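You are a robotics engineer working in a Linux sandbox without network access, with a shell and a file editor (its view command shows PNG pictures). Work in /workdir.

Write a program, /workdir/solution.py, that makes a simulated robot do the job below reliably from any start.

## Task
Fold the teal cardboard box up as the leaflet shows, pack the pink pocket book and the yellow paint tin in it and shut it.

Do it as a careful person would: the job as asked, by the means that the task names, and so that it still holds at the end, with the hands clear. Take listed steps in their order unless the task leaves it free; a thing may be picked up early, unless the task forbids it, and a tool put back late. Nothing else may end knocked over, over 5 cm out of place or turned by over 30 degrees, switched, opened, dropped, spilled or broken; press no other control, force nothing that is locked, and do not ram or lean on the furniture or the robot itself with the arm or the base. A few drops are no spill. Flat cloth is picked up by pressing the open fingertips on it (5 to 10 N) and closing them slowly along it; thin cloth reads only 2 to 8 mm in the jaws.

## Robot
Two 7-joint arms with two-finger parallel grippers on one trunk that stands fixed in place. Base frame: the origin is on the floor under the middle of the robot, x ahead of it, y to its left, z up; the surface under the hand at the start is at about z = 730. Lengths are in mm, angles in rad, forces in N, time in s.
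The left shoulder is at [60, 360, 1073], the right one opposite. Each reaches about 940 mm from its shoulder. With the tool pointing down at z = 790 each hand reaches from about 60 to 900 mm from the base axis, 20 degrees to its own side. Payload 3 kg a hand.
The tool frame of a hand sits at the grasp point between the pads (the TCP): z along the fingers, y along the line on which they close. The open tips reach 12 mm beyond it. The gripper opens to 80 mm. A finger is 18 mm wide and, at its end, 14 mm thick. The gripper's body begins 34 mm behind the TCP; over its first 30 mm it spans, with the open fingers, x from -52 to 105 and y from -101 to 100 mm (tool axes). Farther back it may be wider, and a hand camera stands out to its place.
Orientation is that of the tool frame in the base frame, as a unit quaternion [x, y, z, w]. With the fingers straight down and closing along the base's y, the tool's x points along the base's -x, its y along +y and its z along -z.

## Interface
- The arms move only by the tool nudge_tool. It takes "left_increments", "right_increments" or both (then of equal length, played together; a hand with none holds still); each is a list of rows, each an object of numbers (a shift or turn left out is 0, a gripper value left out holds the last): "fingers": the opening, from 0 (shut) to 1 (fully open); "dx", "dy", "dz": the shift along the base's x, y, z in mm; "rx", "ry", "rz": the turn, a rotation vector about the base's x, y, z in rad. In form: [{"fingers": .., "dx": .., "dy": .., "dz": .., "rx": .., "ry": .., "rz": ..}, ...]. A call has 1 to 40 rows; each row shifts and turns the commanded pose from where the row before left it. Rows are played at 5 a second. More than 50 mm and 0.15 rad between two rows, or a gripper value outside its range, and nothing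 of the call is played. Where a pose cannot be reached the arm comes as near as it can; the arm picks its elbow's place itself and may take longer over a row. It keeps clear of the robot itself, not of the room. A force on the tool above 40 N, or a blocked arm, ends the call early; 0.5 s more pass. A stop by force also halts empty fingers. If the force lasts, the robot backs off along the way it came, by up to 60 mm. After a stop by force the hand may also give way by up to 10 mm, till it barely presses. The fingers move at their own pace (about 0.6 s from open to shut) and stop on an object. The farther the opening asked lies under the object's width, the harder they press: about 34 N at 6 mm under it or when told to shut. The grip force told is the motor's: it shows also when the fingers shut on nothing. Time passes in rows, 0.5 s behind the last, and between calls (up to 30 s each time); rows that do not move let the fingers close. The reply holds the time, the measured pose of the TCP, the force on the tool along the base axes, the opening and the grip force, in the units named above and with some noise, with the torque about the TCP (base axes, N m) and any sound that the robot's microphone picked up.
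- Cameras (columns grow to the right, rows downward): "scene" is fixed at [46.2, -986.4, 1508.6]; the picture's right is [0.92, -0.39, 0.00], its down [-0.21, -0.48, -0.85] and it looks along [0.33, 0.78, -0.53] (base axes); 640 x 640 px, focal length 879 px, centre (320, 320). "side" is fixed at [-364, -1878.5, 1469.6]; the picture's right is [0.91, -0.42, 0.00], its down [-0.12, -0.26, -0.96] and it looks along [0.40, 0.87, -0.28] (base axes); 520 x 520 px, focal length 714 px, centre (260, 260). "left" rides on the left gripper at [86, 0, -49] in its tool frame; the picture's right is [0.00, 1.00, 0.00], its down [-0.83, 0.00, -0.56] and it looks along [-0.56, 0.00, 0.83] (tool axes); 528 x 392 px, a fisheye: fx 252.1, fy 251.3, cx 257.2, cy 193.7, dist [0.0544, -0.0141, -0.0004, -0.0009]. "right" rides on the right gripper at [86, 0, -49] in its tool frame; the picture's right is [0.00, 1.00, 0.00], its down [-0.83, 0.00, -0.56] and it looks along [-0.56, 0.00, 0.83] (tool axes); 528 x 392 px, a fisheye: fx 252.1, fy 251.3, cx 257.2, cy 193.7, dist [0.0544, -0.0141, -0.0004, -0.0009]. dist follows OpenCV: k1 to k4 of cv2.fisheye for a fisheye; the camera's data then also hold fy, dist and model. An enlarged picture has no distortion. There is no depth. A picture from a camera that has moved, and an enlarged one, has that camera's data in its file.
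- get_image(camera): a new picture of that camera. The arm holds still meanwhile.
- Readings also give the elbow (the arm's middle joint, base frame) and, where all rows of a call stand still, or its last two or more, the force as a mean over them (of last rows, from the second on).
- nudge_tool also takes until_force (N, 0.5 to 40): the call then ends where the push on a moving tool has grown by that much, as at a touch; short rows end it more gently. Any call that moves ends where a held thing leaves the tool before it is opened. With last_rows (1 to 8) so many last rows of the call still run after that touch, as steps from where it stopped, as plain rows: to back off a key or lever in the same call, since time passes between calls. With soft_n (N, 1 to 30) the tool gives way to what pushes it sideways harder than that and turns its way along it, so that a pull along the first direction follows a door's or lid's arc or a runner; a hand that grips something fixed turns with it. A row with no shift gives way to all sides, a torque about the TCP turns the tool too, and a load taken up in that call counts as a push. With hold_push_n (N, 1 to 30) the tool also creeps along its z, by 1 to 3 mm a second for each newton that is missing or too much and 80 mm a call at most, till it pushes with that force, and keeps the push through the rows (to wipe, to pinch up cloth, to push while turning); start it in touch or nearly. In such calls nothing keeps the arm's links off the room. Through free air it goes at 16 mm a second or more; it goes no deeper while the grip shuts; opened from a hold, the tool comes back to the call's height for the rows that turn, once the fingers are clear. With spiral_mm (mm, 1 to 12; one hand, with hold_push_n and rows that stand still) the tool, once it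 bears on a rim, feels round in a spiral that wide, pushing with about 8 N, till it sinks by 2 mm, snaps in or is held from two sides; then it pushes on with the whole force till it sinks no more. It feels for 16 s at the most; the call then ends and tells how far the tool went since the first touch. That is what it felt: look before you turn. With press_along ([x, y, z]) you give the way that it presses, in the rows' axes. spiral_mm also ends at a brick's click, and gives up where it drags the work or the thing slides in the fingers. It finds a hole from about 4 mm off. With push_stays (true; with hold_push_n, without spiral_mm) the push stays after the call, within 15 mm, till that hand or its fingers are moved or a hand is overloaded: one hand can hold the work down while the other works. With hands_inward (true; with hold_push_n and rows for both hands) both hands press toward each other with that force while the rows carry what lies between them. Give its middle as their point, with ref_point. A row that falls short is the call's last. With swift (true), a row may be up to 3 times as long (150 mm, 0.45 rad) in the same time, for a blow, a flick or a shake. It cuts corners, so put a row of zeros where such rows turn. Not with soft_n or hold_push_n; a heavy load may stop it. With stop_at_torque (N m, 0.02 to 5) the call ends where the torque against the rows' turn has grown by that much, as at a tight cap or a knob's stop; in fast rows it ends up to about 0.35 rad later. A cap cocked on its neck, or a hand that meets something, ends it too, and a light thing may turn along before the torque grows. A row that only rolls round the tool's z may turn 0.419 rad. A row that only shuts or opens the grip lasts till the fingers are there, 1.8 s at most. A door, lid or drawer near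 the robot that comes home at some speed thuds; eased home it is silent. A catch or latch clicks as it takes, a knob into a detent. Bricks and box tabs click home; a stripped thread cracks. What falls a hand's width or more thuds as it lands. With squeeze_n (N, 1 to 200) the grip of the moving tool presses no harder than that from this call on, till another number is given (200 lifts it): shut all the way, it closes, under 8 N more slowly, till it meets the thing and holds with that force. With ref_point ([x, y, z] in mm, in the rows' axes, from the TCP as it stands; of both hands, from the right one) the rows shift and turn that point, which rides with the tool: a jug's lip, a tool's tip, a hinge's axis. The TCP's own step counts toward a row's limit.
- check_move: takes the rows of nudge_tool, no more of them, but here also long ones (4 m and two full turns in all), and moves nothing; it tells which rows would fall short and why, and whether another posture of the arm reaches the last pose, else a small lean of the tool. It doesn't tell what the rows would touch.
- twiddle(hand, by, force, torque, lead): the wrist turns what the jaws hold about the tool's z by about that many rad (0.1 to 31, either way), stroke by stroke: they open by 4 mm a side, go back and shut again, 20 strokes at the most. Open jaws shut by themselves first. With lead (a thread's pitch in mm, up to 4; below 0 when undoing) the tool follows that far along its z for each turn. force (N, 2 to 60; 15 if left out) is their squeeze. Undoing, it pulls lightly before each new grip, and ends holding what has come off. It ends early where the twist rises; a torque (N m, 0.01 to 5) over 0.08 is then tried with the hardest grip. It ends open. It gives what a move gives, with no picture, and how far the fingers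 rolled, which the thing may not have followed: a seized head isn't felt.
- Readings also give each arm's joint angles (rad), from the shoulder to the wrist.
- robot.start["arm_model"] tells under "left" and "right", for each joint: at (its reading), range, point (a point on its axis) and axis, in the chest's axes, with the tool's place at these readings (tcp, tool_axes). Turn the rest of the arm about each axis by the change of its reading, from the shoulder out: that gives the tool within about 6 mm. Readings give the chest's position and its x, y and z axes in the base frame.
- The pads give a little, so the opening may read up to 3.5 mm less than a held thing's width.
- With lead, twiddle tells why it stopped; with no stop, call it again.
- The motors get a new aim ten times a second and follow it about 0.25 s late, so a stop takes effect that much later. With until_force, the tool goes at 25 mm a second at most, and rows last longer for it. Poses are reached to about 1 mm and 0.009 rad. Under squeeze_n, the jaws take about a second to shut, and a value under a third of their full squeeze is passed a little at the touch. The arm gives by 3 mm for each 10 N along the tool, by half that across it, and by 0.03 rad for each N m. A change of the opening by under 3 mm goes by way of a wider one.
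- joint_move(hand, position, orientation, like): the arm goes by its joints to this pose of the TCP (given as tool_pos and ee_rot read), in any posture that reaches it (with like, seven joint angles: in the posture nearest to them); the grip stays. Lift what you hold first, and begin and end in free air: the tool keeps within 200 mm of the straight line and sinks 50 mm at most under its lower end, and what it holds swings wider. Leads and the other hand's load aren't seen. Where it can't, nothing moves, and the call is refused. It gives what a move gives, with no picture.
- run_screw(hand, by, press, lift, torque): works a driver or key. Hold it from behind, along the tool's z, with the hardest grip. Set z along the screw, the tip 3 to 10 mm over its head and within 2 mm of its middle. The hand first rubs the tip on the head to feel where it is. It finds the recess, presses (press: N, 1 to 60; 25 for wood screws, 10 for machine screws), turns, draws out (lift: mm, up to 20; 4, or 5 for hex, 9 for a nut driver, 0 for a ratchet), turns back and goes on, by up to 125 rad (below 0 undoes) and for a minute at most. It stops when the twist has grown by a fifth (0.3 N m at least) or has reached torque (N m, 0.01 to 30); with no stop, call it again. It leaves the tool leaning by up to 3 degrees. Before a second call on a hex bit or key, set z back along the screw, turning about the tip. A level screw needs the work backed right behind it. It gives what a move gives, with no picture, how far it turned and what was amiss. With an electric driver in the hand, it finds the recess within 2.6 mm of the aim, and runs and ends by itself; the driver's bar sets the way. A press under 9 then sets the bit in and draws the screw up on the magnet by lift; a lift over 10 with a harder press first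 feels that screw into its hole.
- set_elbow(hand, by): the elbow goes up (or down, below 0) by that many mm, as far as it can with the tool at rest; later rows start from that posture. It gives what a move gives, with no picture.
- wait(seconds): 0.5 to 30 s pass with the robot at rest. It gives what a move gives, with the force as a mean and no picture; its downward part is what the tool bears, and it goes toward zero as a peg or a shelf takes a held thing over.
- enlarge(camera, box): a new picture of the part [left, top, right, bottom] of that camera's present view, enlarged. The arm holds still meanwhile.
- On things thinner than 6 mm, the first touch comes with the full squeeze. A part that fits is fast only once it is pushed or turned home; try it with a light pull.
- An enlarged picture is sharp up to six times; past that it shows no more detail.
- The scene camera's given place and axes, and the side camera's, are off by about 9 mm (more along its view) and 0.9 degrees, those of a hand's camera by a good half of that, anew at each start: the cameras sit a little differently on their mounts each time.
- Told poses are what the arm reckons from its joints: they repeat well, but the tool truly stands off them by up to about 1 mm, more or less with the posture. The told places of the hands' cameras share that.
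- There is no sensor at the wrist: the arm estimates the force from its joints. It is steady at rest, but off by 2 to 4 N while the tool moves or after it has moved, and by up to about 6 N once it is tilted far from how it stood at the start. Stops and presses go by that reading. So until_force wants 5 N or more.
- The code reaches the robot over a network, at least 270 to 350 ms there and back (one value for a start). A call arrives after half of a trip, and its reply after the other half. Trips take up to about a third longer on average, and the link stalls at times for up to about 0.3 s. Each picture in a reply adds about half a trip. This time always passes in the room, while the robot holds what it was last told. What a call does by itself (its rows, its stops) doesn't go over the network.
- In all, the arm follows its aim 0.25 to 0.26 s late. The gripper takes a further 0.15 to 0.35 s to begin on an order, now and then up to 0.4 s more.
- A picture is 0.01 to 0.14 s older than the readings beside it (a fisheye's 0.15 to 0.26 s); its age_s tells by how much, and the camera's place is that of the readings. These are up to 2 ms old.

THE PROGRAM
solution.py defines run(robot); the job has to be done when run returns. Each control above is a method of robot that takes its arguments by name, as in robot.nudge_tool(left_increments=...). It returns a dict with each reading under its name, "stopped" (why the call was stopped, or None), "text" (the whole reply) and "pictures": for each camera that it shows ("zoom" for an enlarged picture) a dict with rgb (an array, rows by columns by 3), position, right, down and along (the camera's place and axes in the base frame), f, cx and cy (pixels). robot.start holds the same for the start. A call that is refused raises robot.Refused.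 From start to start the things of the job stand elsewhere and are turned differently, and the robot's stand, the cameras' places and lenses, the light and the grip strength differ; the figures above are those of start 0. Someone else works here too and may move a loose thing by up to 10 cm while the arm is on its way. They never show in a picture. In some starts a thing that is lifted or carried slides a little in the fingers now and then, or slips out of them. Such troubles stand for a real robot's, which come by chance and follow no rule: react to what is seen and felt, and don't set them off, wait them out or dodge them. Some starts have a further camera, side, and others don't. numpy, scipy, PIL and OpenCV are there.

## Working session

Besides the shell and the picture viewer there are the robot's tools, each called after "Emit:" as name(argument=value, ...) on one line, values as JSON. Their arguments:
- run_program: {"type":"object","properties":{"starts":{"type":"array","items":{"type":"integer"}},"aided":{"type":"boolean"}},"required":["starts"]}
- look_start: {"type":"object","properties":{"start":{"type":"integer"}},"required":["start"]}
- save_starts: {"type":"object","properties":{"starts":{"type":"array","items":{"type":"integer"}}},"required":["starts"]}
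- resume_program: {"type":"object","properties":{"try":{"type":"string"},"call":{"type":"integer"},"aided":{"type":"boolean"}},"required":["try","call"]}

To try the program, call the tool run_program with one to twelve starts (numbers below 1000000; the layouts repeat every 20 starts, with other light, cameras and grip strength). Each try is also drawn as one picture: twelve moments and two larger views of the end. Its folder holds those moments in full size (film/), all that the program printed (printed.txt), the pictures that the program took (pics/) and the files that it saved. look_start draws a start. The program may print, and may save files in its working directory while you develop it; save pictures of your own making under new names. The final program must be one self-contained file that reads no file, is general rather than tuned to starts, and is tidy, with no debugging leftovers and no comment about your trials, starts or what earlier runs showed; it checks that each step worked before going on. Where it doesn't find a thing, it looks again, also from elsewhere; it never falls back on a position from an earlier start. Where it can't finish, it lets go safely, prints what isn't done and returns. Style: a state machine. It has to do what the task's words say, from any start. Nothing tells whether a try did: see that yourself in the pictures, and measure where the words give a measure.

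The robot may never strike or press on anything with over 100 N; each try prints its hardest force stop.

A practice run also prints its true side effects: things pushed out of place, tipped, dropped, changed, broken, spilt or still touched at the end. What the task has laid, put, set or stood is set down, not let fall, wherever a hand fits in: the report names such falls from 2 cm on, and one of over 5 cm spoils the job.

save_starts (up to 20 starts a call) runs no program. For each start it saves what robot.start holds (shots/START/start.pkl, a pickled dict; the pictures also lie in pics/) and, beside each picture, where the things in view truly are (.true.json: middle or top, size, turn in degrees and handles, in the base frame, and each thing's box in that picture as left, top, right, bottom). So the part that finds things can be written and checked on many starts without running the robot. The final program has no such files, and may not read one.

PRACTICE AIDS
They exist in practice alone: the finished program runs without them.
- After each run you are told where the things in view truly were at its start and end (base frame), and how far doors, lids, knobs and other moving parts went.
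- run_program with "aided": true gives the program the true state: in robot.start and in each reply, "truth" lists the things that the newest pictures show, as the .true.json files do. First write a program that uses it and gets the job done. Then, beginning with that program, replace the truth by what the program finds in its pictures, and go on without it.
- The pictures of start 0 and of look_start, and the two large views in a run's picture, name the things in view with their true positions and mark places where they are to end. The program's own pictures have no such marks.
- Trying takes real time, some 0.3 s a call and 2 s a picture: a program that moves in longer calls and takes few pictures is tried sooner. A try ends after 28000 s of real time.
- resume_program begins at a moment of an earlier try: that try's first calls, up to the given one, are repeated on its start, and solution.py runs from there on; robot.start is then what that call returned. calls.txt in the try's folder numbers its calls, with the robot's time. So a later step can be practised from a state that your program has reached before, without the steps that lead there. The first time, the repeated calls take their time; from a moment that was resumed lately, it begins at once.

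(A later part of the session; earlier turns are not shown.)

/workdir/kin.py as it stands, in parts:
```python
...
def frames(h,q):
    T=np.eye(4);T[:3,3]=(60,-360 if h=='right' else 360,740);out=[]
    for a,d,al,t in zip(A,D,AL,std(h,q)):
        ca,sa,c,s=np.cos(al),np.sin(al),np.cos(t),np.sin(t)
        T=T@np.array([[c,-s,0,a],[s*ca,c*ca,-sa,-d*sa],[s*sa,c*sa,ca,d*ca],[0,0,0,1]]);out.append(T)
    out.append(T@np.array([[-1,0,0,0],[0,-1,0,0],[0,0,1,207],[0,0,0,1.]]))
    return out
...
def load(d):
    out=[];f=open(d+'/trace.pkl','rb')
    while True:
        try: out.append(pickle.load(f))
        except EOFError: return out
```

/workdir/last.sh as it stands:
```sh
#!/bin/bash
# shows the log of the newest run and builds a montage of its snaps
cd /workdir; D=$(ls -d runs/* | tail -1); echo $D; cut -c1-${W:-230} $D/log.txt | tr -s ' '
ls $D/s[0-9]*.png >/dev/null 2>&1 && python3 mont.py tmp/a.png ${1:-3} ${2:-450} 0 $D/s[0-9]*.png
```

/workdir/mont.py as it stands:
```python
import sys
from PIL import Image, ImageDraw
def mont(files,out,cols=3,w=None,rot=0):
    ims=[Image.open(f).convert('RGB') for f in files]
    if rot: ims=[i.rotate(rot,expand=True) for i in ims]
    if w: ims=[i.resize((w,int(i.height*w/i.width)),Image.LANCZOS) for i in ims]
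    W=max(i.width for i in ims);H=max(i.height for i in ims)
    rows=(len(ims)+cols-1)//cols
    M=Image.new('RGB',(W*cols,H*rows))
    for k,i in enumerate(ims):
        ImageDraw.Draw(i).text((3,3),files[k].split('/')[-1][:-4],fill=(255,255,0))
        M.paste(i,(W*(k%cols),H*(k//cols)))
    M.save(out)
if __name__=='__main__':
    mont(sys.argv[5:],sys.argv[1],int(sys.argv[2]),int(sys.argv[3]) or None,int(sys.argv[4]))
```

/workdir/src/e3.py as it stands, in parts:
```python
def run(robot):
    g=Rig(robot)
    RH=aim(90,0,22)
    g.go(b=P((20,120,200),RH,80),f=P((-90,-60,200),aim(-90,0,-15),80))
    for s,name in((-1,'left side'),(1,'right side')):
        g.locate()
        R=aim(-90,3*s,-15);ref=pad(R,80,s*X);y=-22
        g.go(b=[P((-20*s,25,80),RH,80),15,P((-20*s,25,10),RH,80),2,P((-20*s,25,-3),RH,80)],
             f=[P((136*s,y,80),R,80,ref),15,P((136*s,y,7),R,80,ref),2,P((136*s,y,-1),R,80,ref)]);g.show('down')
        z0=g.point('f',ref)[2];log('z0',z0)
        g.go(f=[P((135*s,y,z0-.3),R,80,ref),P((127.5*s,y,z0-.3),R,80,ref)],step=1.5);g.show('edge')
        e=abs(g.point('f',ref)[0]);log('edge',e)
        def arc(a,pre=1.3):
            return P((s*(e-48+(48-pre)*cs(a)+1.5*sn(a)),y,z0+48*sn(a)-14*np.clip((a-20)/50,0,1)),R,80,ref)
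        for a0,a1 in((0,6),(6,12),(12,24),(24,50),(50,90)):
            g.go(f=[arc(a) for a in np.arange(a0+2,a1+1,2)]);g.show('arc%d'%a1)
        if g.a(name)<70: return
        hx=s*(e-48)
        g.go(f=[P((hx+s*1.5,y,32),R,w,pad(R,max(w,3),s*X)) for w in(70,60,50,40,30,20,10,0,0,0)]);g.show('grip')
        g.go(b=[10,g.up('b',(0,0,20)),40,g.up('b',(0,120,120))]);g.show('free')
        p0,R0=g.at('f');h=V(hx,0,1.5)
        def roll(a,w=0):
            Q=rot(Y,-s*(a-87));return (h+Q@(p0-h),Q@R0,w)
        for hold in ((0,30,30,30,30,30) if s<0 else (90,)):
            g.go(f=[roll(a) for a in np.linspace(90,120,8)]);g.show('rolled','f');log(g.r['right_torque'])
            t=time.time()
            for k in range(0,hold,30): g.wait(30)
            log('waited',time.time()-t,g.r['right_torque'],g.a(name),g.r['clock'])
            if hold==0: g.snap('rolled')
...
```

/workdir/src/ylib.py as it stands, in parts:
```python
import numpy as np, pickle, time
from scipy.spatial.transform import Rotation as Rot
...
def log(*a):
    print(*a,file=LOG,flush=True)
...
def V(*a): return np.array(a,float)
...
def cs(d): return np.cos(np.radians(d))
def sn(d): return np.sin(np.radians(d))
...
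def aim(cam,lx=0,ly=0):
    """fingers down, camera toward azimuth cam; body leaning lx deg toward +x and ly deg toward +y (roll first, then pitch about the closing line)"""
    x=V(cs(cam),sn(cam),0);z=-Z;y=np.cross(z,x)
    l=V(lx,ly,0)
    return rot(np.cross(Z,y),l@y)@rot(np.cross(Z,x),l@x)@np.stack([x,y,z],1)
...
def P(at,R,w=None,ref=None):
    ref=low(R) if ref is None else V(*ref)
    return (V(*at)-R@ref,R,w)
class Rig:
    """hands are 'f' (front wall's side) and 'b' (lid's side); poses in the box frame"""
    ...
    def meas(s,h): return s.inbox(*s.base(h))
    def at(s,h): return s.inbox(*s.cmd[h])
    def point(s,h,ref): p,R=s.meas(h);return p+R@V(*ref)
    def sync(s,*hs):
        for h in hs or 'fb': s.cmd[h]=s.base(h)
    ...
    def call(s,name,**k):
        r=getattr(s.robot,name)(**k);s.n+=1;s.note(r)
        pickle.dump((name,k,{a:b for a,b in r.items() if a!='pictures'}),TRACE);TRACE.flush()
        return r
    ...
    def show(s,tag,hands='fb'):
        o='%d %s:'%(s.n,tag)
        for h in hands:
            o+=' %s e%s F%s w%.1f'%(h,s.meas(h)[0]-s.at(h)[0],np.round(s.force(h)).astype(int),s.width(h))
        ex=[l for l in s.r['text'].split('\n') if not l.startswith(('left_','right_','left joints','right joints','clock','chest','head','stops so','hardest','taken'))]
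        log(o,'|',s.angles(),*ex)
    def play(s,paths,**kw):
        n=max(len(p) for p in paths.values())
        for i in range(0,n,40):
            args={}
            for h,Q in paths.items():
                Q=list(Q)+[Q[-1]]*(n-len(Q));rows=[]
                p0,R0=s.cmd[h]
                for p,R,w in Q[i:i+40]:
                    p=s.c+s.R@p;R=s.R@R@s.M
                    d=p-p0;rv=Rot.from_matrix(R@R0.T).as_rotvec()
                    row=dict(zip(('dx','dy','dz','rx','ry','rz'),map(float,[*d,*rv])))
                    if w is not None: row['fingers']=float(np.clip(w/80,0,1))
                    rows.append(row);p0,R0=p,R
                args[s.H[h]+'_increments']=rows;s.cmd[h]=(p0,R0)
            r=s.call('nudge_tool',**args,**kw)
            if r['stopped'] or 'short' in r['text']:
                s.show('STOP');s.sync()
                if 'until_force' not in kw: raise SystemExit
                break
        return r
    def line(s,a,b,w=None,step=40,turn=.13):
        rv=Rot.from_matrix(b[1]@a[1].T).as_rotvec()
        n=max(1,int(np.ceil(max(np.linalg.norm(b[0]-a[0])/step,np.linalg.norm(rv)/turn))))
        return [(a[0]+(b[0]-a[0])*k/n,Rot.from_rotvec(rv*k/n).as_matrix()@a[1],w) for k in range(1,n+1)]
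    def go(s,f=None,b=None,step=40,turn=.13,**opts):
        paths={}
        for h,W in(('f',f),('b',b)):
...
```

Emit:
run_program(starts=[16], aided=true)

```text
start 16: the program ran to its end; ended at 9 s after 2 calls; force stops 0; side effects: none; picture: runs/017_start16/film.png
truly, at the start (base frame, mm): teal cardboard box middle [464.0, -48.0, 731.0], turned 3.0 degrees; pink pocket book middle [451.0, 388.0, 740.0], turned 88.0 degrees; teal cardboard box inside top [464.0, -47.0, 733.0], turned 3.0 degrees; yellow paint tin middle [569.0, 335.0, 739.0], turned -33.0 degrees; teal cardboard box right front ear middle [574.0, -145.0, 731.0], turned to -0.0 degrees (shut 90.0, open 0.0); teal cardboard box front wall middle [469.0, -149.0, 731.0], turned to -0.0 degrees (shut 90.0, open 0.0); teal cardboard box wall top middle [470.0, -176.0, 731.0], turned to -0.0 degrees (shut 90.0, open 0.0); teal cardboard box inner wall middle [472.0, -203.0, 731.0], turned to 0.0 degrees (shut 90.0, open 0.0); teal cardboard box right side middle [569.0, -43.0, 731.0], turned to -0.0 degrees (shut 90.0, open 0.0); teal cardboard box left front ear middle [364.0, -156.0, 731.0], turned to -0.0 degrees (shut 90.0, open 0.0); teal cardboard box left side middle [358.0, -54.0, 731.0], turned to -0.0 degrees (shut 90.0, open 0.0); teal cardboard box right back ear middle [564.0, 57.0, 731.0], turned to 0.0 degrees (shut 90.0, open 0.0); teal cardboard box back wall middle [459.0, 52.0, 731.0], turned to -0.0 degrees (shut 90.0, open 0.0); teal cardboard box lid flap middle [449.0, 239.0, 731.0], turned to 0.0 degrees (shut 90.0, open 0.0); box leaflet middle [810.0, -33.0, 863.0], turned -80.0 degrees; teal cardboard box lid middle [454.0, 148.0, 731.0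], turned to 0.0 degrees (shut 90.0, open 0.0)
truly, at the end (base frame, mm): teal cardboard box middle [464.0, -48.0, 731.0], turned 3.0 degrees; pink pocket book middle [451.0, 388.0, 740.0], turned 88.0 degrees; teal cardboard box inside top [464.0, -47.0, 733.0], turned 3.0 degrees; yellow paint tin middle [569.0, 335.0, 739.0], turned -33.0 degrees; teal cardboard box left side middle [358.0, -54.0, 731.0], turned to -0.0 degrees (shut 90.0, open 0.0); teal cardboard box left front ear middle [364.0, -156.0, 731.0], turned to -0.0 degrees (shut 90.0, open 0.0); teal cardboard box back wall middle [459.0, 52.0, 731.0], turned to -0.0 degrees (shut 90.0, open 0.0); teal cardboard box right side middle [569.0, -43.0, 731.0], turned to -0.0 degrees (shut 90.0, open 0.0); teal cardboard box left back ear middle [353.0, 46.0, 731.0], turned to 0.0 degrees (shut 90.0, open 0.0); teal cardboard box right back ear middle [564.0, 57.0, 731.0], turned to 0.0 degrees (shut 90.0, open 0.0); teal cardboard box front wall middle [469.0, -149.0, 731.0], turned to -0.0 degrees (shut 90.0, open 0.0); teal cardboard box wall top middle [470.0, -176.0, 731.0], turned to -0.0 degrees (shut 90.0, open 0.0); teal cardboard box right front ear middle [574.0, -145.0, 731.0], turned to -0.0 degrees (shut 90.0, open 0.0); teal cardboard box inner wall middle [472.0, -203.0, 731.0], turned to 0.0 degrees (shut 90.0, open 0.0); teal cardboard box lid middle [454.0, 148.0, 731.0], turned to 0.0 degrees (shut 90.0, open 0.0); teal cardboard box right lid wing middle [549.0, 156.0, 731.0], turned to 0.0 degrees (shut 90.0, open 0.0)
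truly, parts that move: teal cardboard box right front ear turns from 90 (shut) to 0 (open) degrees: -0 at the start, -0 to -0 on the way, -0 at the end; teal cardboard box front wall turns from 90 (shut) to 0 (open) degrees: -0 at the start, -0 to -0 on the way, -0 at the end; teal cardboard box wall top turns from 90 (shut) to 0 (open) degrees: -0 at the start, -0 to -0 on the way, -0 at the end; teal cardboard box inner wall turns from 90 (shut) to 0 (open) degrees: 0 at the start, 0 to 0 on the way, 0 at the end; teal cardboard box right side turns from 90 (shut) to 0 (open) degrees: -0 at the start, -0 to -0 on the way, -0 at the end; teal cardboard box left front ear turns from 90 (shut) to 0 (open) degrees: -0 at the start, -0 to -0 on the way, -0 at the end; teal cardboard box left side turns from 90 (shut) to 0 (open) degrees: -0 at the start, -0 to -0 on the way, -0 at the end; teal cardboard box right back ear turns from 90 (shut) to 0 (open) degrees: 0 at the start, 0 to 0 on the way, 0 at the end
```

```bash
cd /workdir; ./last.sh
```

```text
runs/017_start16
2 STOP: f e[-0.3 0.9 37.5] F[0 0 2] w79.9 b e[-0.4 -0.5 48.8] F[1 0 0] w79.9 | box [0 0 1] y3 t0 left hand out of reach, approached as far as the arm can: row 7 (row 7: the arm would meet the other arm; short by 8.0 mm and 0.0 r
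```

```bash
cd /workdir; cat runs/017*/log.txt; cat > src/e4.py <<'E'
def run(robot):
    g=Rig(robot)
    g.go(b=P((0,150,200),aim(90),80),f=P((0,-150,200),aim(-90),80))
    def chk(f,b):
        args={}
        for h,Q in(('f',f),('b',b)):
            if Q is None: continue
            rows=[];p0,R0=g.cmd[h]
            for p,R,w in Q:
                p=g.c+g.R@p;R=g.R@R@g.M
                d=p-p0;rv=Rot.from_matrix(R@R0.T).as_rotvec()
                rows.append(dict(zip(('dx','dy','dz','rx','ry','rz'),map(float,[*d,*rv]))));p0,R0=p,R
            args[g.H[h]+'_increments']=rows
        t=time.time();r=robot.check_move(**args)
        log(round(time.time()-t,2),r['text'][:700],[k for k in r])
    chk([P((0,150,200),aim(-90))],None)
    chk([P((0,y,200),aim(-90)) for y in range(0,150,10)],None)
    chk([P((0,-y,200),aim(-90)) for y in range(80,0,-5)],[P((0,y,200),aim(90)) for y in range(80,0,-5)])
    chk([P((0,-y,200),aim(-90,0,-20)) for y in range(80,0,-5)],[P((0,y,200),aim(90,0,20)) for y in range(80,0,-5)])
E
cat src/ylib.py src/e4.py > solution.py
```

```text
2 STOP: f e[-0.3  0.9 37.5] F[0 0 2] w79.9 b e[-0.4 -0.5 48.8] F[1 0 0] w79.9 | box [0 0 1] y3 t0  left hand out of reach, approached as far as the arm can: row 7 (row 7: the arm would meet the other arm; short by 8.0 mm and 0.0 rad)
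```

Emit:
run_program(starts=[16], aided=true)

```text
start 16: the program ran to its end; ended at 5 s after 5 calls; force stops 0; side effects: none; picture: runs/018_start16/film.png
truly, at the start (base frame, mm): teal cardboard box middle [464.0, -48.0, 731.0], turned 3.0 degrees; pink pocket book middle [451.0, 388.0, 740.0], turned 88.0 degrees; teal cardboard box inside top [464.0, -47.0, 733.0], turned 3.0 degrees; yellow paint tin middle [569.0, 335.0, 739.0], turned -33.0 degrees; teal cardboard box right front ear middle [574.0, -145.0, 731.0], turned to -0.0 degrees (shut 90.0, open 0.0); teal cardboard box front wall middle [469.0, -149.0, 731.0], turned to -0.0 degrees (shut 90.0, open 0.0); teal cardboard box wall top middle [470.0, -176.0, 731.0], turned to -0.0 degrees (shut 90.0, open 0.0); teal cardboard box inner wall middle [472.0, -203.0, 731.0], turned to 0.0 degrees (shut 90.0, open 0.0); teal cardboard box right side middle [569.0, -43.0, 731.0], turned to -0.0 degrees (shut 90.0, open 0.0); teal cardboard box left front ear middle [364.0, -156.0, 731.0], turned to -0.0 degrees (shut 90.0, open 0.0); teal cardboard box left side middle [358.0, -54.0, 731.0], turned to -0.0 degrees (shut 90.0, open 0.0); teal cardboard box right back ear middle [564.0, 57.0, 731.0], turned to 0.0 degrees (shut 90.0, open 0.0); teal cardboard box back wall middle [459.0, 52.0, 731.0], turned to -0.0 degrees (shut 90.0, open 0.0); teal cardboard box lid flap middle [449.0, 239.0, 731.0], turned to 0.0 degrees (shut 90.0, open 0.0); box leaflet middle [810.0, -33.0, 863.0], turned -80.0 degrees; teal cardboard box lid middle [454.0, 148.0, 731.0], turned to 0.0 degrees (shut 90.0, open 0.0)
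truly, at the end (base frame, mm): teal cardboard box middle [464.0, -48.0, 731.0], turned 3.0 degrees; pink pocket book middle [451.0, 388.0, 740.0], turned 88.0 degrees; teal cardboard box inside top [464.0, -47.0, 733.0], turned 3.0 degrees; yellow paint tin middle [569.0, 335.0, 739.0], turned -33.0 degrees; teal cardboard box inner wall middle [472.0, -203.0, 731.0], turned to 0.0 degrees (shut 90.0, open 0.0); teal cardboard box wall top middle [470.0, -176.0, 731.0], turned to -0.0 degrees (shut 90.0, open 0.0); teal cardboard box lid middle [454.0, 148.0, 731.0], turned to 0.0 degrees (shut 90.0, open 0.0); teal cardboard box back wall middle [459.0, 52.0, 731.0], turned to -0.0 degrees (shut 90.0, open 0.0); teal cardboard box front wall middle [469.0, -149.0, 731.0], turned to -0.0 degrees (shut 90.0, open 0.0); teal cardboard box left lid wing middle [358.0, 146.0, 731.0], turned to 0.0 degrees (shut 90.0, open 0.0); teal cardboard box right lid wing middle [549.0, 156.0, 731.0], turned to 0.0 degrees (shut 90.0, open 0.0); teal cardboard box left back ear middle [353.0, 46.0, 731.0], turned to 0.0 degrees (shut 90.0, open 0.0); teal cardboard box right front ear middle [574.0, -145.0, 731.0], turned to -0.0 degrees (shut 90.0, open 0.0); teal cardboard box left front ear middle [364.0, -156.0, 731.0], turned to -0.0 degrees (shut 90.0, open 0.0); teal cardboard box right back ear middle [564.0, 57.0, 731.0], turned to 0.0 degrees (shut 90.0, open 0.0); teal cardboard box lid flap middle [449.0, 239.0, 731.0], turned to 0.0 degrees (shut 90.0, open 0.0)
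truly, parts that move: teal cardboard box right front ear turns from 90 (shut) to 0 (open) degrees: -0 at the start, -0 to -0 on the way, -0 at the end; teal cardboard box front wall turns from 90 (shut) to 0 (open) degrees: -0 at the start, -0 to -0 on the way, -0 at the end; teal cardboard box wall top turns from 90 (shut) to 0 (open) degrees: -0 at the start, -0 to -0 on the way, -0 at the end; teal cardboard box inner wall turns from 90 (shut) to 0 (open) degrees: 0 at the start, 0 to 0 on the way, 0 at the end; teal cardboard box right side turns from 90 (shut) to 0 (open) degrees: -0 at the start, -0 to -0 on the way, -0 at the end; teal cardboard box left front ear turns from 90 (shut) to 0 (open) degrees: -0 at the start, -0 to -0 on the way, -0 at the end; teal cardboard box left side turns from 90 (shut) to 0 (open) degrees: -0 at the start, -0 to -0 on the way, -0 at the end; teal cardboard box right back ear turns from 90 (shut) to 0 (open) degrees: 0 at the start, 0 to 0 on the way, 0 at the end
```

```bash
cd /workdir; W=1200 ./last.sh
```

```text
runs/018_start16
0.38 right hand would fall short: row 1 (row 1: the arm would meet the other arm; short by 97.0 mm and 0.0 rad; no clear posture reaches the last pose from here) ['stopped', 'text', 'right hand would fall short', 'truth', 'pictures']
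0.5 right hand would fall short: row 7, 8, 9, 10, 11, 12, 13, 14, 15 (row 7: the arm would meet the other arm; short by 9.0 mm and 0.0 rad; no clear posture reaches the last pose from here) ['stopped', 'text', 'right hand would fall short', 'truth', 'pictures']
0.57 every row is in reach ['stopped', 'text', 'every row is in reach', 'truth', 'pictures']
0.47 every row is in reach ['stopped', 'text', 'every row is in reach', 'truth', 'pictures']
```

```bash
cd /workdir; cat > src/e4.py <<'E'
import re
def run(robot):
    g=Rig(robot)
    out=[]
    def chk(Q):
        rows=[];p0,R0=g.cmd['f']
        for p,R,w in Q:
            p=g.c+g.R@p;R=g.R@R@g.M
            d=p-p0;rv=Rot.from_matrix(R@R0.T).as_rotvec()
            rows.append(dict(zip(('dx','dy','dz','rx','ry','rz'),map(float,[*d,*rv]))));p0,R0=p,R
        t=robot.check_move(right_increments=rows)['text']
        m=re.search(r'\(row (\d+): ([^;]*); short by ([\d.]+) mm',t)
        if not m: return None,''
        return int(m[1])-1,(m[2],float(m[3]))
    def probe(x,z,R):
        ys=[-160,-120,-80,-40,0,40,80]
        k,m=chk([(V(x,y,z+100),R,None) for y in ys])
        if k is None: return '  --'
        y=ys[k]-m[1]
        out.append((g.meas('b'),(V(x,y,z+100),R),m[0],k))
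        return '%4d%s'%(-y,'' if 'other arm' in m[0] and k>0 else '?')
    for RB,tag in((aim(90),'b vert'),(aim(90,0,22),'b lean22'),(aim(180),'b cam180')):
        g.go(b=(V(0,0,100),RB,80),f=P((0,-200,200),aim(-90),80))
        for R,t2 in((aim(-90),'f vert'),(aim(-90,0,-15),'f 15'),(aim(-90,0,-25),'f 25'),(aim(180),'f 180')):
            for z in(0,40,100):
                log(tag,t2,'dz',z,' '.join(probe(x,z,R) for x in(-160,-130,-100,-70,-40,0,40,70,100,130,160)))
    pickle.dump(out,open('probe.pkl','wb'))
E
cat src/ylib.py src/e4.py > solution.py
```

```text
(no output)
```

Emit:
run_program(starts=[16], aided=true)

```text
start 16: the program ran to its end; ended at 144 s after 399 calls; force stops 0; side effects: none; picture: runs/019_start16/film.png
truly, at the start (base frame, mm): teal cardboard box middle [464.0, -48.0, 731.0], turned 3.0 degrees; pink pocket book middle [451.0, 388.0, 740.0], turned 88.0 degrees; teal cardboard box inside top [464.0, -47.0, 733.0], turned 3.0 degrees; yellow paint tin middle [569.0, 335.0, 739.0], turned -33.0 degrees; teal cardboard box right front ear middle [574.0, -145.0, 731.0], turned to -0.0 degrees (shut 90.0, open 0.0); teal cardboard box front wall middle [469.0, -149.0, 731.0], turned to -0.0 degrees (shut 90.0, open 0.0); teal cardboard box wall top middle [470.0, -176.0, 731.0], turned to -0.0 degrees (shut 90.0, open 0.0); teal cardboard box inner wall middle [472.0, -203.0, 731.0], turned to 0.0 degrees (shut 90.0, open 0.0); teal cardboard box right side middle [569.0, -43.0, 731.0], turned to -0.0 degrees (shut 90.0, open 0.0); teal cardboard box left front ear middle [364.0, -156.0, 731.0], turned to -0.0 degrees (shut 90.0, open 0.0); teal cardboard box left side middle [358.0, -54.0, 731.0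], turned to -0.0 degrees (shut 90.0, open 0.0); teal cardboard box right back ear middle [564.0, 57.0, 731.0], turned to 0.0 degrees (shut 90.0, open 0.0); teal cardboard box back wall middle [459.0, 52.0, 731.0], turned to -0.0 degrees (shut 90.0, open 0.0); teal cardboard box lid flap middle [449.0, 239.0, 731.0], turned to 0.0 degrees (shut 90.0, open 0.0); box leaflet middle [810.0, -33.0, 863.0], turned -80.0 degrees; teal cardboard box lid middle [454.0, 148.0, 731.0], turned to 0.0 degrees (shut 90.0, open 0.0)
truly, at the end (base frame, mm): teal cardboard box middle [464.0, -48.0, 731.0], turned 3.0 degrees; pink pocket book middle [451.0, 388.0, 740.0], turned 88.0 degrees; teal cardboard box inside top [464.0, -47.0, 733.0], turned 3.0 degrees; yellow paint tin middle [569.0, 335.0, 739.0], turned -33.0 degrees; teal cardboard box front wall middle [469.0, -149.0, 731.0], turned to -0.0 degrees (shut 90.0, open 0.0); teal cardboard box back wall middle [459.0, 52.0, 731.0], turned to -0.0 degrees (shut 90.0, open 0.0); teal cardboard box left side middle [358.0, -54.0, 731.0], turned to -0.0 degrees (shut 90.0, open 0.0); teal cardboard box right side middle [569.0, -43.0, 731.0], turned to -0.0 degrees (shut 90.0, open 0.0); teal cardboard box wall top middle [470.0, -176.0, 731.0], turned to -0.0 degrees (shut 90.0, open 0.0); teal cardboard box left back ear middle [353.0, 46.0, 731.0], turned to 0.0 degrees (shut 90.0, open 0.0); teal cardboard box right back ear middle [564.0, 57.0, 731.0], turned to 0.0 degrees (shut 90.0, open 0.0); teal cardboard box left front ear middle [364.0, -156.0, 731.0], turned to -0.0 degrees (shut 90.0, open 0.0); teal cardboard box right front ear middle [574.0, -145.0, 731.0], turned to -0.0 degrees (shut 90.0, open 0.0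); teal cardboard box inner wall middle [472.0, -203.0, 731.0], turned to 0.0 degrees (shut 90.0, open 0.0); teal cardboard box lid middle [454.0, 148.0, 731.0], turned to 0.0 degrees (shut 90.0, open 0.0); teal cardboard box left lid wing middle [358.0, 146.0, 731.0], turned to 0.0 degrees (shut 90.0, open 0.0)
truly, parts that move: teal cardboard box right front ear turns from 90 (shut) to 0 (open) degrees: -0 at the start, -0 to -0 on the way, -0 at the end; teal cardboard box front wall turns from 90 (shut) to 0 (open) degrees: -0 at the start, -0 to -0 on the way, -0 at the end; teal cardboard box wall top turns from 90 (shut) to 0 (open) degrees: -0 at the start, -0 to -0 on the way, -0 at the end; teal cardboard box inner wall turns from 90 (shut) to 0 (open) degrees: 0 at the start, 0 to 0 on the way, 0 at the end; teal cardboard box right side turns from 90 (shut) to 0 (open) degrees: -0 at the start, -0 to -0 on the way, -0 at the end; teal cardboard box left front ear turns from 90 (shut) to 0 (open) degrees: -0 at the start, -0 to -0 on the way, -0 at the end; teal cardboard box left side turns from 90 (shut) to 0 (open) degrees: -0 at the start, -0 to -0 on the way, -0 at the end; teal cardboard box right back ear turns from 90 (shut) to 0 (open) degrees: 0 at the start, 0 to 0 on the way, 0 at the end
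```

```bash
cd /workdir; W=1200 ./last.sh
```

```text
runs/019_start16
b vert f vert dz 0 54 64 67 60 95 99 89 57 54 55 50
b vert f vert dz 40 55 64 76 81 86 105 87 61 57 56 50
b vert f vert dz 100 57 67 75 80 94 101 94 69 66 51 30
b vert f 15 dz 0 1 11 15 20 46 57 45 15 4 6 4
b vert f 15 dz 40 16 22 50 50 59 69 56 31 20 10 2
b vert f 15 dz 100 37 50 54 54 80 87 81 59 59 36 -11
b vert f 25 dz 0 -34? -24 -21 -11 15 24 14 -6 -25 -21 -24
b vert f 25 dz 40 -5 -1 25 30 35 50 39 10 -5 -21 -25
b vert f 25 dz 100 25 36 44 45 70 76 70 51 42 26 -26
b vert f 180 dz 0 54 64 67 60 95 99 86 57 60 64 59
b vert f 180 dz 40 55 86 86 62 127 149 125 57 65 67 60
b vert f 180 dz 100 101 124 125 106 140 152 141 60 61 55 36
b lean22 f vert dz 0 14 25 24 14 39 36 30 0 -30 -29 -31
b lean22 f vert dz 40 19 26 24 20 24 30 40 0 -10 -23 -48
b lean22 f vert dz 100 26 31 32 19 32 39 32 5 4 -6 --
b lean22 f 15 dz 0 -33 -24 -24 -36 -21 -10 -20 -40 -71 -69 -73
b lean22 f 15 dz 40 -18 -13 -11 -13 -1 0 -10 -30 -41 -55 --
b lean22 f 15 dz 100 6 12 12 -1 17 25 19 -11 -11 -23 --
b lean22 f 25 dz 0 -34? -38? -55 -65 -49 -39 -46 -61 -- -- --
b lean22 f 25 dz 40 -43 -24 -30 -34 -30 -21 -30 -50 -75 -- --
b lean22 f 25 dz 100 -5 2 2 -13 7 15 7 -21 -23 -33 --
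b lean22 f 180 dz 0 14 25 24 14 40 37 30 0 -24 -21 -24
b lean22 f 180 dz 40 42 67 61 36 69 82 70 0 -36 -36 -40
b lean22 f 180 dz 100 70 85 84 62 77 89 79 -3 -1 -6 --
b cam180 f vert dz 0 85 96 95 84 85 99 89 59 54 56 50
b cam180 f vert dz 40 86 96 95 90 86 100 90 61 57 57 50
b cam180 f vert dz 100 91 99 97 85 95 101 94 69 65 52 27
b cam180 f 15 dz 0 112 44 41 32 44 52 41 17 7 7 2
b cam180 f 15 dz 40 49 55 60 51 55 62 52 31 21 10 4
b cam180 f 15 dz 100 71 79 79 66 80 87 80 60 60 40 -21
b cam180 f 25 dz 0 90 10 7 -4 14 24 12 -10 -8 -11 -20
b cam180 f 25 dz 40 66 29 27 30 39 49 32 10 -4 -20 -20
b cam180 f 25 dz 100 60 66 65 52 70 77 69 54 41 29 -29
b cam180 f 180 dz 0 85 96 95 90 85 99 89 59 60 64 57
b cam180 f 180 dz 40 85 120 115 90 130 149 130 60 64 67 60
b cam180 f 180 dz 100 139 157 155 131 141 152 140 60 61 55 19
```

```bash
cd /workdir; python3 - <<'E'
from kin import *
for d in('runs/017_start16',):
  for n,k,r in load(d):
    for h in('left','right'):
        q=r[h+'_joint angles'];F=frames(h,q)
        print(h,np.array(q),[F[i][:3,3].round() for i in(3,4,6,7)],r[h+'_tool_pos'])
    print({a:len(b) for a,b in k.items()})
    print([ (round(x['dx']),round(x['dy']),round(x['dz'])) for x in k['left_increments']])
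    print([ (round(x['dx']),round(x['dy']),round(x['dz'])) for x in k['right_increments']])
    print(r['text'])
E
```

```text
left [ 0.54  0.02  0.04  2.47  0.66  0.52 -1.5 ] [array([ 134.,  312., 1388.]), array([ 385.,  148., 1134.]), array([ 473.,  147., 1137.]), array([477.,  69., 945.])] [476.6, 68.7, 944.2]
right [ 0.63 -0.26  0.01  2.76  0.45  0.53 -1.36] [array([  59., -359., 1400.]), array([ 295., -184., 1140.]), array([ 380., -161., 1144.]), array([ 376., -107.,  944.])] [376.5, -107.5, 944.3]
{'right_increments': 13, 'left_increments': 13}
[(1, -17, -9), (1, -17, -9), (1, -17, -9), (1, -17, -9), (1, -17, -9), (1, -17, -9), (1, -17, -9), (1, -17, -9), (1, -17, -9), (1, -17, -9), (1, -17, -9), (1, -17, -9), (0, 0, 0)]
[(-12, 2, -2), (-12, 2, -2), (-12, 2, -2), (-12, 2, -2), (-12, 2, -2), (-12, 2, -2), (-12, 2, -2), (-12, 2, -2), (-12, 2, -2), (-12, 2, -2), (-12, 2, -2), (-12, 2, -2), (-12, 2, -2)]
clock: 3.6
left_tool_pos: [476.6, 68.7, 944.2]
left_ee_rot: [0.676, 0.711, -0.133, 0.138]
left_force: [1.5, 1.7, -0.3]
left_torque: [-0.23, -0.02, -0.03]
left_width: 79.9
left_finger_force: 0.0
left_joint angles: [0.541, 0.017, 0.037, 2.466, 0.661, 0.518, -1.499]
left_elbow: [134.1, 311.9, 1387.0]
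right_tool_pos: [376.5, -107.5, 944.3]
right_ee_rot: [0.72, -0.682, -0.096, -0.088]
right_force: [0.4, 0.8, 1.4]
right_torque: [-0.11, -0.14, 0.17]
right_width: 79.9
right_finger_force: 0.1
right_joint angles: [0.63, -0.257, 0.014, 2.763, 0.449, 0.534, -1.358]
right_elbow: [59.0, -359.1, 1400.2]
left joints allow a turn about the tool's z of: [2.094, -3.491]
right joints allow a turn about the tool's z of: [3.84, -3.316]
chest position: [-0.0, -0.2, 1073.0]
chest axes: [[1.0, 0.0, 0.0], [0.0, 1.0, 0.0001], [0.0, -0.0001, 1.0]]
left [-0.01  0.69  0.62  2.26 -0.4   0.11 -0.67] [array([ 313.,  315., 1275.]), array([421., 113., 956.]), array([479.,  52., 982.]), array([483., -26., 790.])] [482.2, -25.9, 790.2]
right [ 0.18  0.4   0.62  2.67  0.75 -0.09 -1.64] [array([ 233., -279., 1338.]), array([ 273., -123.,  980.]), array([ 361., -124.,  982.]), array([368., -69., 783.])] [367.7, -69.5, 782.5]
{'right_increments': 16, 'left_increments': 16}
[(1, -24, -30), (1, -24, -30), (1, -24, -30), (1, -24, -30), (0, 0, -14), (0, 0, -14), (0, 0, -14), (0, 0, -14), (0, 0, -14), (0, 0, -2), (0, 0, -2), (0, 0, -2), (0, 0, -2), (0, 0, -2), (0, 0, -2), (0, 0, -2)]
[(-2, 9, -29), (-2, 9, -29), (-2, 9, -29), (-2, 9, -29), (0, 0, -15), (0, 0, -15), (0, 0, -15), (0, 0, -15), (0, 0, -15), (0, 0, -2), (0, 0, -2), (0, 0, -2), (0, 0, -2), (0, 0, 0), (0, 0, 0), (0, 0, 0)]
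clock: 9.1
left_tool_pos: [482.2, -25.9, 790.2]
left_ee_rot: [0.676, 0.712, -0.132, 0.138]
left_force: [0.5, 0.5, -0.4]
left_torque: [0.06, -0.03, 0.14]
left_width: 79.9
left_finger_force: 0.0
left_joint angles: [-0.012, 0.686, 0.621, 2.258, -0.396, 0.108, -0.672]
left_elbow: [311.9, 314.9, 1275.0]
left hand out of reach, approached as far as the arm can: row 7 (row 7: the arm would meet the other arm; short by 8.0 mm and 0.0 rad)
right_tool_pos: [367.7, -69.5, 782.5]
right_ee_rot: [0.722, -0.679, -0.079, -0.108]
right_force: [0.1, 0.2, 1.5]
right_torque: [0.02, -0.1, 0.19]
right_width: 79.9
right_finger_force: 0.1
right_joint angles: [0.183, 0.401, 0.625, 2.665, 0.747, -0.086, -1.641]
right_elbow: [233.0, -278.9, 1338.0]
left joints allow a turn about the tool's z of: [3.491, -1.222]
right joints allow a turn about the tool's z of: [1.047, -3.665]
chest position: [-0.1, -0.1, 1073.0]
chest axes: [[1.0, 0.0, 0.0001], [0.0, 1.0, 0.0], [-0.0001, 0.0, 1.0]]
```

```bash
cd /workdir; cat > src/e4.py <<'E'
def run(robot):
    g=Rig(robot)
    RB=aim(90,0,22)
    g.go(b=(V(0,0,100),RB,80),f=P((0,-200,200),aim(-90),80))
    R=aim(-90,0,-15)
    for both in(0,1):
        for x in(-160,-114,-60,0):
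            g.go(f=[(V(g.at('f')[0][0],-110,100),R,80),(V(x,-110,100),R,80)],b=(V(0,0,100),RB,80))
            g.go(f=(V(x,0,100),R,80),b=[(V(0,0,100.5),RB,80)] if both else None,step=3,until_force=8)
            log(both,x,g.meas('f')[0],g.meas('b')[0])
E
cat src/ylib.py src/e4.py > solution.py
```

```text
(no output)
```

Emit:
run_program(starts=[16], aided=true)

```text
start 16: the program ran to its end; ended at 73 s after 17 calls; force stops 0; side effects: none; picture: runs/020_start16/film.png
truly, at the start (base frame, mm): teal cardboard box middle [464.0, -48.0, 731.0], turned 3.0 degrees; pink pocket book middle [451.0, 388.0, 740.0], turned 88.0 degrees; teal cardboard box inside top [464.0, -47.0, 733.0], turned 3.0 degrees; yellow paint tin middle [569.0, 335.0, 739.0], turned -33.0 degrees; teal cardboard box right front ear middle [574.0, -145.0, 731.0], turned to -0.0 degrees (shut 90.0, open 0.0); teal cardboard box front wall middle [469.0, -149.0, 731.0], turned to -0.0 degrees (shut 90.0, open 0.0); teal cardboard box wall top middle [470.0, -176.0, 731.0], turned to -0.0 degrees (shut 90.0, open 0.0); teal cardboard box inner wall middle [472.0, -203.0, 731.0], turned to 0.0 degrees (shut 90.0, open 0.0); teal cardboard box right side middle [569.0, -43.0, 731.0], turned to -0.0 degrees (shut 90.0, open 0.0); teal cardboard box left front ear middle [364.0, -156.0, 731.0], turned to -0.0 degrees (shut 90.0, open 0.0); teal cardboard box left side middle [358.0, -54.0, 731.0], turned to -0.0 degrees (shut 90.0, open 0.0); teal cardboard box right back ear middle [564.0, 57.0, 731.0], turned to 0.0 degrees (shut 90.0, open 0.0); teal cardboard box back wall middle [459.0, 52.0, 731.0], turned to -0.0 degrees (shut 90.0, open 0.0); teal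 cardboard box lid flap middle [449.0, 239.0, 731.0], turned to 0.0 degrees (shut 90.0, open 0.0); box leaflet middle [810.0, -33.0, 863.0], turned -80.0 degrees; teal cardboard box lid middle [454.0, 148.0, 731.0], turned to 0.0 degrees (shut 90.0, open 0.0)
truly, at the end (base frame, mm): teal cardboard box middle [464.0, -48.0, 731.0], turned 3.0 degrees; pink pocket book middle [451.0, 388.0, 740.0], turned 88.0 degrees; teal cardboard box inside top [464.0, -47.0, 733.0], turned 3.0 degrees; yellow paint tin middle [569.0, 335.0, 739.0], turned -33.0 degrees; teal cardboard box front wall middle [469.0, -149.0, 731.0], turned to -0.0 degrees (shut 90.0, open 0.0); teal cardboard box wall top middle [470.0, -176.0, 731.0], turned to -0.0 degrees (shut 90.0, open 0.0); teal cardboard box inner wall middle [472.0, -203.0, 731.0], turned to 0.0 degrees (shut 90.0, open 0.0); teal cardboard box back wall middle [459.0, 52.0, 731.0], turned to -0.0 degrees (shut 90.0, open 0.0); teal cardboard box right side middle [569.0, -43.0, 731.0], turned to -0.0 degrees (shut 90.0, open 0.0); teal cardboard box left side middle [358.0, -54.0, 731.0], turned to -0.0 degrees (shut 90.0, open 0.0); teal cardboard box left front ear middle [364.0, -156.0, 731.0], turned to -0.0 degrees (shut 90.0, open 0.0); teal cardboard box right front ear middle [574.0, -145.0, 731.0], turned to -0.0 degrees (shut 90.0, open 0.0); teal cardboard box right back ear middle [564.0, 57.0, 731.0], turned to 0.0 degrees (shut 90.0, open 0.0); teal cardboard box left back ear middle [353.0, 46.0, 731.0], turned to 0.0 degrees (shut 90.0, open 0.0); teal cardboard box lid middle [454.0, 148.0, 731.0], turned to 0.0 degrees (shut 90.0, open 0.0); teal cardboard box right lid wing middle [549.0, 156.0, 731.0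], turned to 0.0 degrees (shut 90.0, open 0.0)
truly, parts that move: teal cardboard box right front ear turns from 90 (shut) to 0 (open) degrees: -0 at the start, -0 to -0 on the way, -0 at the end; teal cardboard box front wall turns from 90 (shut) to 0 (open) degrees: -0 at the start, -0 to -0 on the way, -0 at the end; teal cardboard box wall top turns from 90 (shut) to 0 (open) degrees: -0 at the start, -0 to -0 on the way, -0 at the end; teal cardboard box inner wall turns from 90 (shut) to 0 (open) degrees: 0 at the start, 0 to 0 on the way, 0 at the end; teal cardboard box right side turns from 90 (shut) to 0 (open) degrees: -0 at the start, -0 to -0 on the way, -0 at the end; teal cardboard box left front ear turns from 90 (shut) to 0 (open) degrees: -0 at the start, -0 to -0 on the way, -0 at the end; teal cardboard box left side turns from 90 (shut) to 0 (open) degrees: -0 at the start, -0 to -0 on the way, -0 at the end; teal cardboard box right back ear turns from 90 (shut) to 0 (open) degrees: 0 at the start, 0 to 0 on the way, 0 at the end
```

```bash
cd /workdir; W=400 ./last.sh
```

```text
runs/020_start16
3 STOP: f e[-0.9 -4. -1.1] F[0 1 1] w79.9 b e[ 1.5 3.2 -0.5] F[ 0 2 -1] w79.9 | box [0 0 1] y3 t0 stopped in row 37 (right hand): the force on the tool changed by as much as was asked (hand on the other arm); the commanded pose now lies on the row's line, as far along as the tool got
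0 -160 [-160.9 -4. 98.9] [ 1.5 3.2 99.5]
5 STOP: f e[ -3. -16.5 0.1] F[-3 -2 2] w79.9 b e[-0.1 -0.1 0.3] F[4 4 0] w79.9 | box [0 0 1] y3 t0 right hand out of reach, approached as far as the arm can: row 32 (row 32: the arm would meet the other arm; short by 3.0 mm and 0.0 rad)
0 -114 [-117. -16.5 100.1] [ -0.1 -0.1 100.3]
7 STOP: f e[ -0.7 -33.8 0.4] F[ 0 -2 2] w79.9 b e[-0.6 0.7 -0.5] F[1 3 0] w79.9 | box [0 0 1] y3 t0 stopped in row 28 (right hand): the force on the tool changed by as much as was asked (hand on the other arm); the commanded pose now lies on the row's line, as far along as the tool got
0 -60 [-60.7 -33.8 100.4] [-0.6 0.7 99.5]
9 STOP: f e[ -0.3 -65.8 -0.4] F[0 0 0] w79.9 b e[1. 2.9 0.2] F[2 2 0] w79.9 | box [0 0 1] y3 t0 stopped in row 17 (right hand): the force on the tool changed by as much as was asked (hand on the other arm); the commanded pose now lies on the row's line, as far along as the tool got
0 0 [ -0.3 -65.8 99.6] [ 1. 2.9 100.2]
11 STOP: f e[-1.5 -6.3 0.2] F[-1 0 0] w79.9 b e[-0.1 1.5 -0.7] F[3 0 1] w79.9 | box [0 0 1] y3 t0 stopped in row 37 (right hand): the force on the tool changed by as much as was asked (hand on the other arm); the commanded pose now lies on the row's line, as far along as the tool got
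1 -160 [-161.5 -6.3 100.2] [-0.1 1.5 99.8]
13 STOP: f e[ -2.1 -16.4 -0.2] F[-3 -2 1] w79.9 b e[1.7 0.9 0.4] F[ 2 3 -1] w79.9 | box [0 0 1] y3 t0 right hand out of reach, approached as far as the arm can: row 33 (row 33: the arm would meet the other arm; short by 3.0 mm and 0.0 rad)
1 -114 [-116.1 -16.4 99.8] [ 1.7 0.9 100.9]
15 STOP: f e[ -0.6 -33.9 0.5] F[0 0 1] w79.9 b e[-1.1 1.2 -0.6] F[ 2 1 -1] w79.9 | box [0 0 1] y3 t0 stopped in row 28 (right hand): the force on the tool changed by as much as was asked (hand on the other arm); the commanded pose now lies on the row's line, as far along as the tool got
1 -60 [-60.6 -33.9 100.5] [-1.1 1.2 99.9]
17 STOP: f e[ -0.1 -64.7 0. ] F[ 2 -1 1] w79.9 b e[ 1.3 3.3 -0.5] F[ 1 3 -1] w79.9 | box [0 0 1] y3 t0 stopped in row 18 (right hand): the force on the tool changed by as much as was asked (hand on the other arm); the commanded pose now lies on the row's line, as far along as the tool got
1 0 [ -0.1 -64.7 100. ] [ 1.3 3.3 100. ]
```

```bash
cd /workdir; python3 - <<'E'
s=open('src/ylib.py').read()
a=s.index("    def play(s,paths");b=s.index("    def line(s")
s=s[:a]+'''    def play(s,paths,**kw):
        n=max(len(p) for p in paths.values());i=0;tries=0
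        while i<n:
            args={};aims={}
            for h,Q in paths.items():
                Q=list(Q)+[Q[-1]]*(n-len(Q));rows=[];aims[h]=[]
                p0,R0=s.cmd[h]
                for p,R,w in Q[i:i+40]:
                    p=s.c+s.R@p;R=s.R@R@s.M
                    d=p-p0;rv=Rot.from_matrix(R@R0.T).as_rotvec()
                    d*=min(1,49.9/(np.linalg.norm(d)+1e-9));rv*=min(1,.149/(np.linalg.norm(rv)+1e-9))
                    row=dict(zip(('dx','dy','dz','rx','ry','rz'),map(float,[*d,*rv])))
                    if w is not None: row['fingers']=float(np.clip(w/80,0,1))
                    rows.append(row);p0,R0=p0+d,Rot.from_rotvec(rv).as_matrix()@R0
                args[s.H[h]+'_increments']=rows;s.cmd[h]=(p0,R0)
            r=s.call('nudge_tool',**args,**kw)
            m=re.search(r'\\(row (\\d+):.*short by',r['text'])
            if m and tries<3:
                tries+=1;s.show('SHORT');s.sync();i+=int(m[1])-1;continue
            if r['stopped'] or m:
                s.show('STOP');s.sync()
                if 'until_force' not in kw: raise SystemExit
                break
            i+=40
        return r
'''+s[b:]
s=s.replace("import numpy as np, pickle, time","import numpy as np, pickle, time, re")
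open('src/ylib.py','w').write(s)
E
cat src/ylib.py src/e3.py > solution.py
```

```text
(no output)
```

Emit:
run_program(starts=[16], aided=true)

```text
start 16: the program ran to its end; ended at 27 s after 9 calls; force stops 0; side effects: bx is still touched; picture: runs/021_start16/film.png
truly, at the start (base frame, mm): teal cardboard box middle [464.0, -48.0, 731.0], turned 3.0 degrees; pink pocket book middle [451.0, 388.0, 740.0], turned 88.0 degrees; teal cardboard box inside top [464.0, -47.0, 733.0], turned 3.0 degrees; yellow paint tin middle [569.0, 335.0, 739.0], turned -33.0 degrees; teal cardboard box right front ear middle [574.0, -145.0, 731.0], turned to -0.0 degrees (shut 90.0, open 0.0); teal cardboard box front wall middle [469.0, -149.0, 731.0], turned to -0.0 degrees (shut 90.0, open 0.0); teal cardboard box wall top middle [470.0, -176.0, 731.0], turned to -0.0 degrees (shut 90.0, open 0.0); teal cardboard box inner wall middle [472.0, -203.0, 731.0], turned to 0.0 degrees (shut 90.0, open 0.0); teal cardboard box right side middle [569.0, -43.0, 731.0], turned to -0.0 degrees (shut 90.0, open 0.0); teal cardboard box left front ear middle [364.0, -156.0, 731.0], turned to -0.0 degrees (shut 90.0, open 0.0); teal cardboard box left side middle [358.0, -54.0, 731.0], turned to -0.0 degrees (shut 90.0, open 0.0); teal cardboard box right back ear middle [564.0, 57.0, 731.0], turned to 0.0 degrees (shut 90.0, open 0.0); teal cardboard box back wall middle [459.0, 52.0, 731.0], turned to -0.0 degrees (shut 90.0, open 0.0); teal cardboard box lid flap middle [449.0, 239.0, 731.0], turned to 0.0 degrees (shut 90.0, open 0.0); box leaflet middle [810.0, -33.0, 863.0], turned -80.0 degrees; teal cardboard box lid middle [454.0, 148.0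, 731.0], turned to 0.0 degrees (shut 90.0, open 0.0)
truly, at the end (base frame, mm): teal cardboard box middle [464.0, -49.0, 731.0], turned 3.0 degrees; pink pocket book middle [451.0, 388.0, 740.0], turned 88.0 degrees; teal cardboard box inside top [464.0, -47.0, 733.0], turned 3.0 degrees; yellow paint tin middle [569.0, 335.0, 739.0], turned -33.0 degrees; teal cardboard box left side middle [359.0, -54.0, 732.0], turned to 0.9 degrees (shut 90.0, open 0.0); teal cardboard box back wall middle [459.0, 52.0, 731.0], turned to 0.1 degrees (shut 90.0, open 0.0); teal cardboard box right side middle [570.0, -43.0, 731.0], turned to 0.1 degrees (shut 90.0, open 0.0); teal cardboard box front wall middle [470.0, -149.0, 732.0], turned to -0.0 degrees (shut 90.0, open 0.0); teal cardboard box left front ear middle [364.0, -156.0, 732.0], turned to -0.0 degrees (shut 90.0, open 0.0); teal cardboard box right back ear middle [564.0, 57.0, 732.0], turned to 0.1 degrees (shut 90.0, open 0.0); teal cardboard box wall top middle [471.0, -177.0, 732.0], turned to -0.0 degrees (shut 90.0, open 0.0); teal cardboard box left back ear middle [354.0, 46.0, 732.0], turned to 0.0 degrees (shut 90.0, open 0.0); teal cardboard box right front ear middle [575.0, -145.0, 732.0], turned to -0.0 degrees (shut 90.0, open 0.0); teal cardboard box inner wall middle [472.0, -204.0, 732.0], turned to -0.0 degrees (shut 90.0, open 0.0); teal cardboard box lid middle [454.0, 147.0, 732.0], turned to -0.1 degrees (shut 90.0, open 0.0); teal cardboard box right lid wing middle [549.0, 155.0, 732.0], turned to 0.0 degrees (shut 90.0, open 0.0)
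truly, parts that move: teal cardboard box right front ear turns from 90 (shut) to 0 (open) degrees: -0 at the start, -0 to -0 on the way, -0 at the end; teal cardboard box front wall turns from 90 (shut) to 0 (open) degrees: -0 at the start, -0 to -0 on the way, -0 at the end; teal cardboard box wall top turns from 90 (shut) to 0 (open) degrees: -0 at the start, -0 to -0 on the way, -0 at the end; teal cardboard box inner wall turns from 90 (shut) to 0 (open) degrees: 0 at the start, 0 to 0 on the way, -0 at the end; teal cardboard box right side turns from 90 (shut) to 0 (open) degrees: -0 at the start, -0 to 0.1 on the way, 0.1 at the end; teal cardboard box left front ear turns from 90 (shut) to 0 (open) degrees: -0 at the start, -0 to -0 on the way, -0 at the end; teal cardboard box left side turns from 90 (shut) to 0 (open) degrees: -0 at the start, -0 to 5 on the way, 0.9 at the end; teal cardboard box right back ear turns from 90 (shut) to 0 (open) degrees: 0 at the start, 0 to 0.1 on the way, 0.1 at the end
```

```bash
cd /workdir; W=300 ./last.sh
```

```text
runs/021_start16
2 SHORT: f e[-0.3 0.7 36.9] F[0 1 1] w79.9 b e[-0.4 -0.4 49.2] F[ 1 0 -2] w79.9 | box [0 0 1] y3 t0 left hand out of reach, approached as far as the arm can: row 7 (row 7: the arm would meet the other arm; short by 8.0 mm and 0.0 rad)
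3 down: f e[-0.4 -0.2 0.8] F[ 0 -1 2] w79.9 b e[0.2 0. 6.3] F[ 0 3 16] w79.9 | box [0 0 1] y3 t0 
z0 -0.33904305234652554
4 edge: f e[-1.7 0.1 0.4] F[-3 1 1] w79.9 b e[ 0.4 -0.1 6.3] F[ 0 3 15] w79.9 | box [0 0 1] y3 t0 
edge 129.17982086258593
5 arc6: f e[-1.1 0.1 -0.3] F[-4 -1 -2] w79.9 b e[ 0.5 -0.2 6.3] F[-1 3 15] w79.9 | box [ 0 -1 1] y3 t0 ls=5
6 arc12: f e[-0.4 0.2 0.7] F[-2 0 0] w79.9 b e[ 0.5 -0.2 6.3] F[-1 3 16] w79.9 | box [ 0 -1 1] y3 t0 ls=1
7 arc24: f e[-0.2 -0.3 0.4] F[ 0 0 -1] w79.9 b e[ 0.6 -0.2 6.2] F[ 0 3 15] w79.9 | box [ 0 -1 1] y3 t0 ls=1
8 arc50: f e[-0.3 -0.2 0.9] F[0 0 1] w79.9 b e[ 0.6 -0.2 6.2] F[-1 3 15] w79.9 | box [ 0 -1 1] y3 t0 ls=1
9 arc90: f e[-0.3 0.3 0.7] F[0 0 1] w79.9 b e[ 0.6 -0.2 6.3] F[-1 3 16] w79.9 | box [ 0 -1 1] y3 t0 ls=1
```

```bash
cd /workdir; python3 - <<'E'
s=open('src/e3.py').read()
a=s.index("        z0=g.point");b=s.index("        if g.a(name)<70")
s=s[:a]+'''        z0=g.point('f',ref)[2];log('z0',z0)
        for pre in(2.5,4,5.5):
            g.go(f=[P((135*s,y,z0-.8),R,80,ref),P(((129.5-pre)*s,y,z0-.8),R,80,ref)],step=1.5);g.show('edge')
            e=abs(g.point('f',ref)[0]);log('edge',e,pre)
            def arc(a):
                return P((s*(e-48+(48-pre)*cs(a)+1.5*sn(a)),y,z0+48*sn(a)-14*np.clip((a-20)/50,0,1)),R,80,ref)
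            for a0,a1 in((0,6),(6,12),(12,24),(24,50),(50,90)):
                g.go(f=[arc(a) for a in np.arange(a0+2,a1+1,2)]);g.show('arc%d'%a1)
                if g.a(name)<a1/2: break
            else: break
            g.go(f=[10,P((138*s,y,20),R,80,ref),3,P((138*s,y,-1),R,80,ref)])
'''+s[b:]
open('src/e3.py','w').write(s)
E
cat src/ylib.py src/e3.py > solution.py
```

```text
(no output)
```

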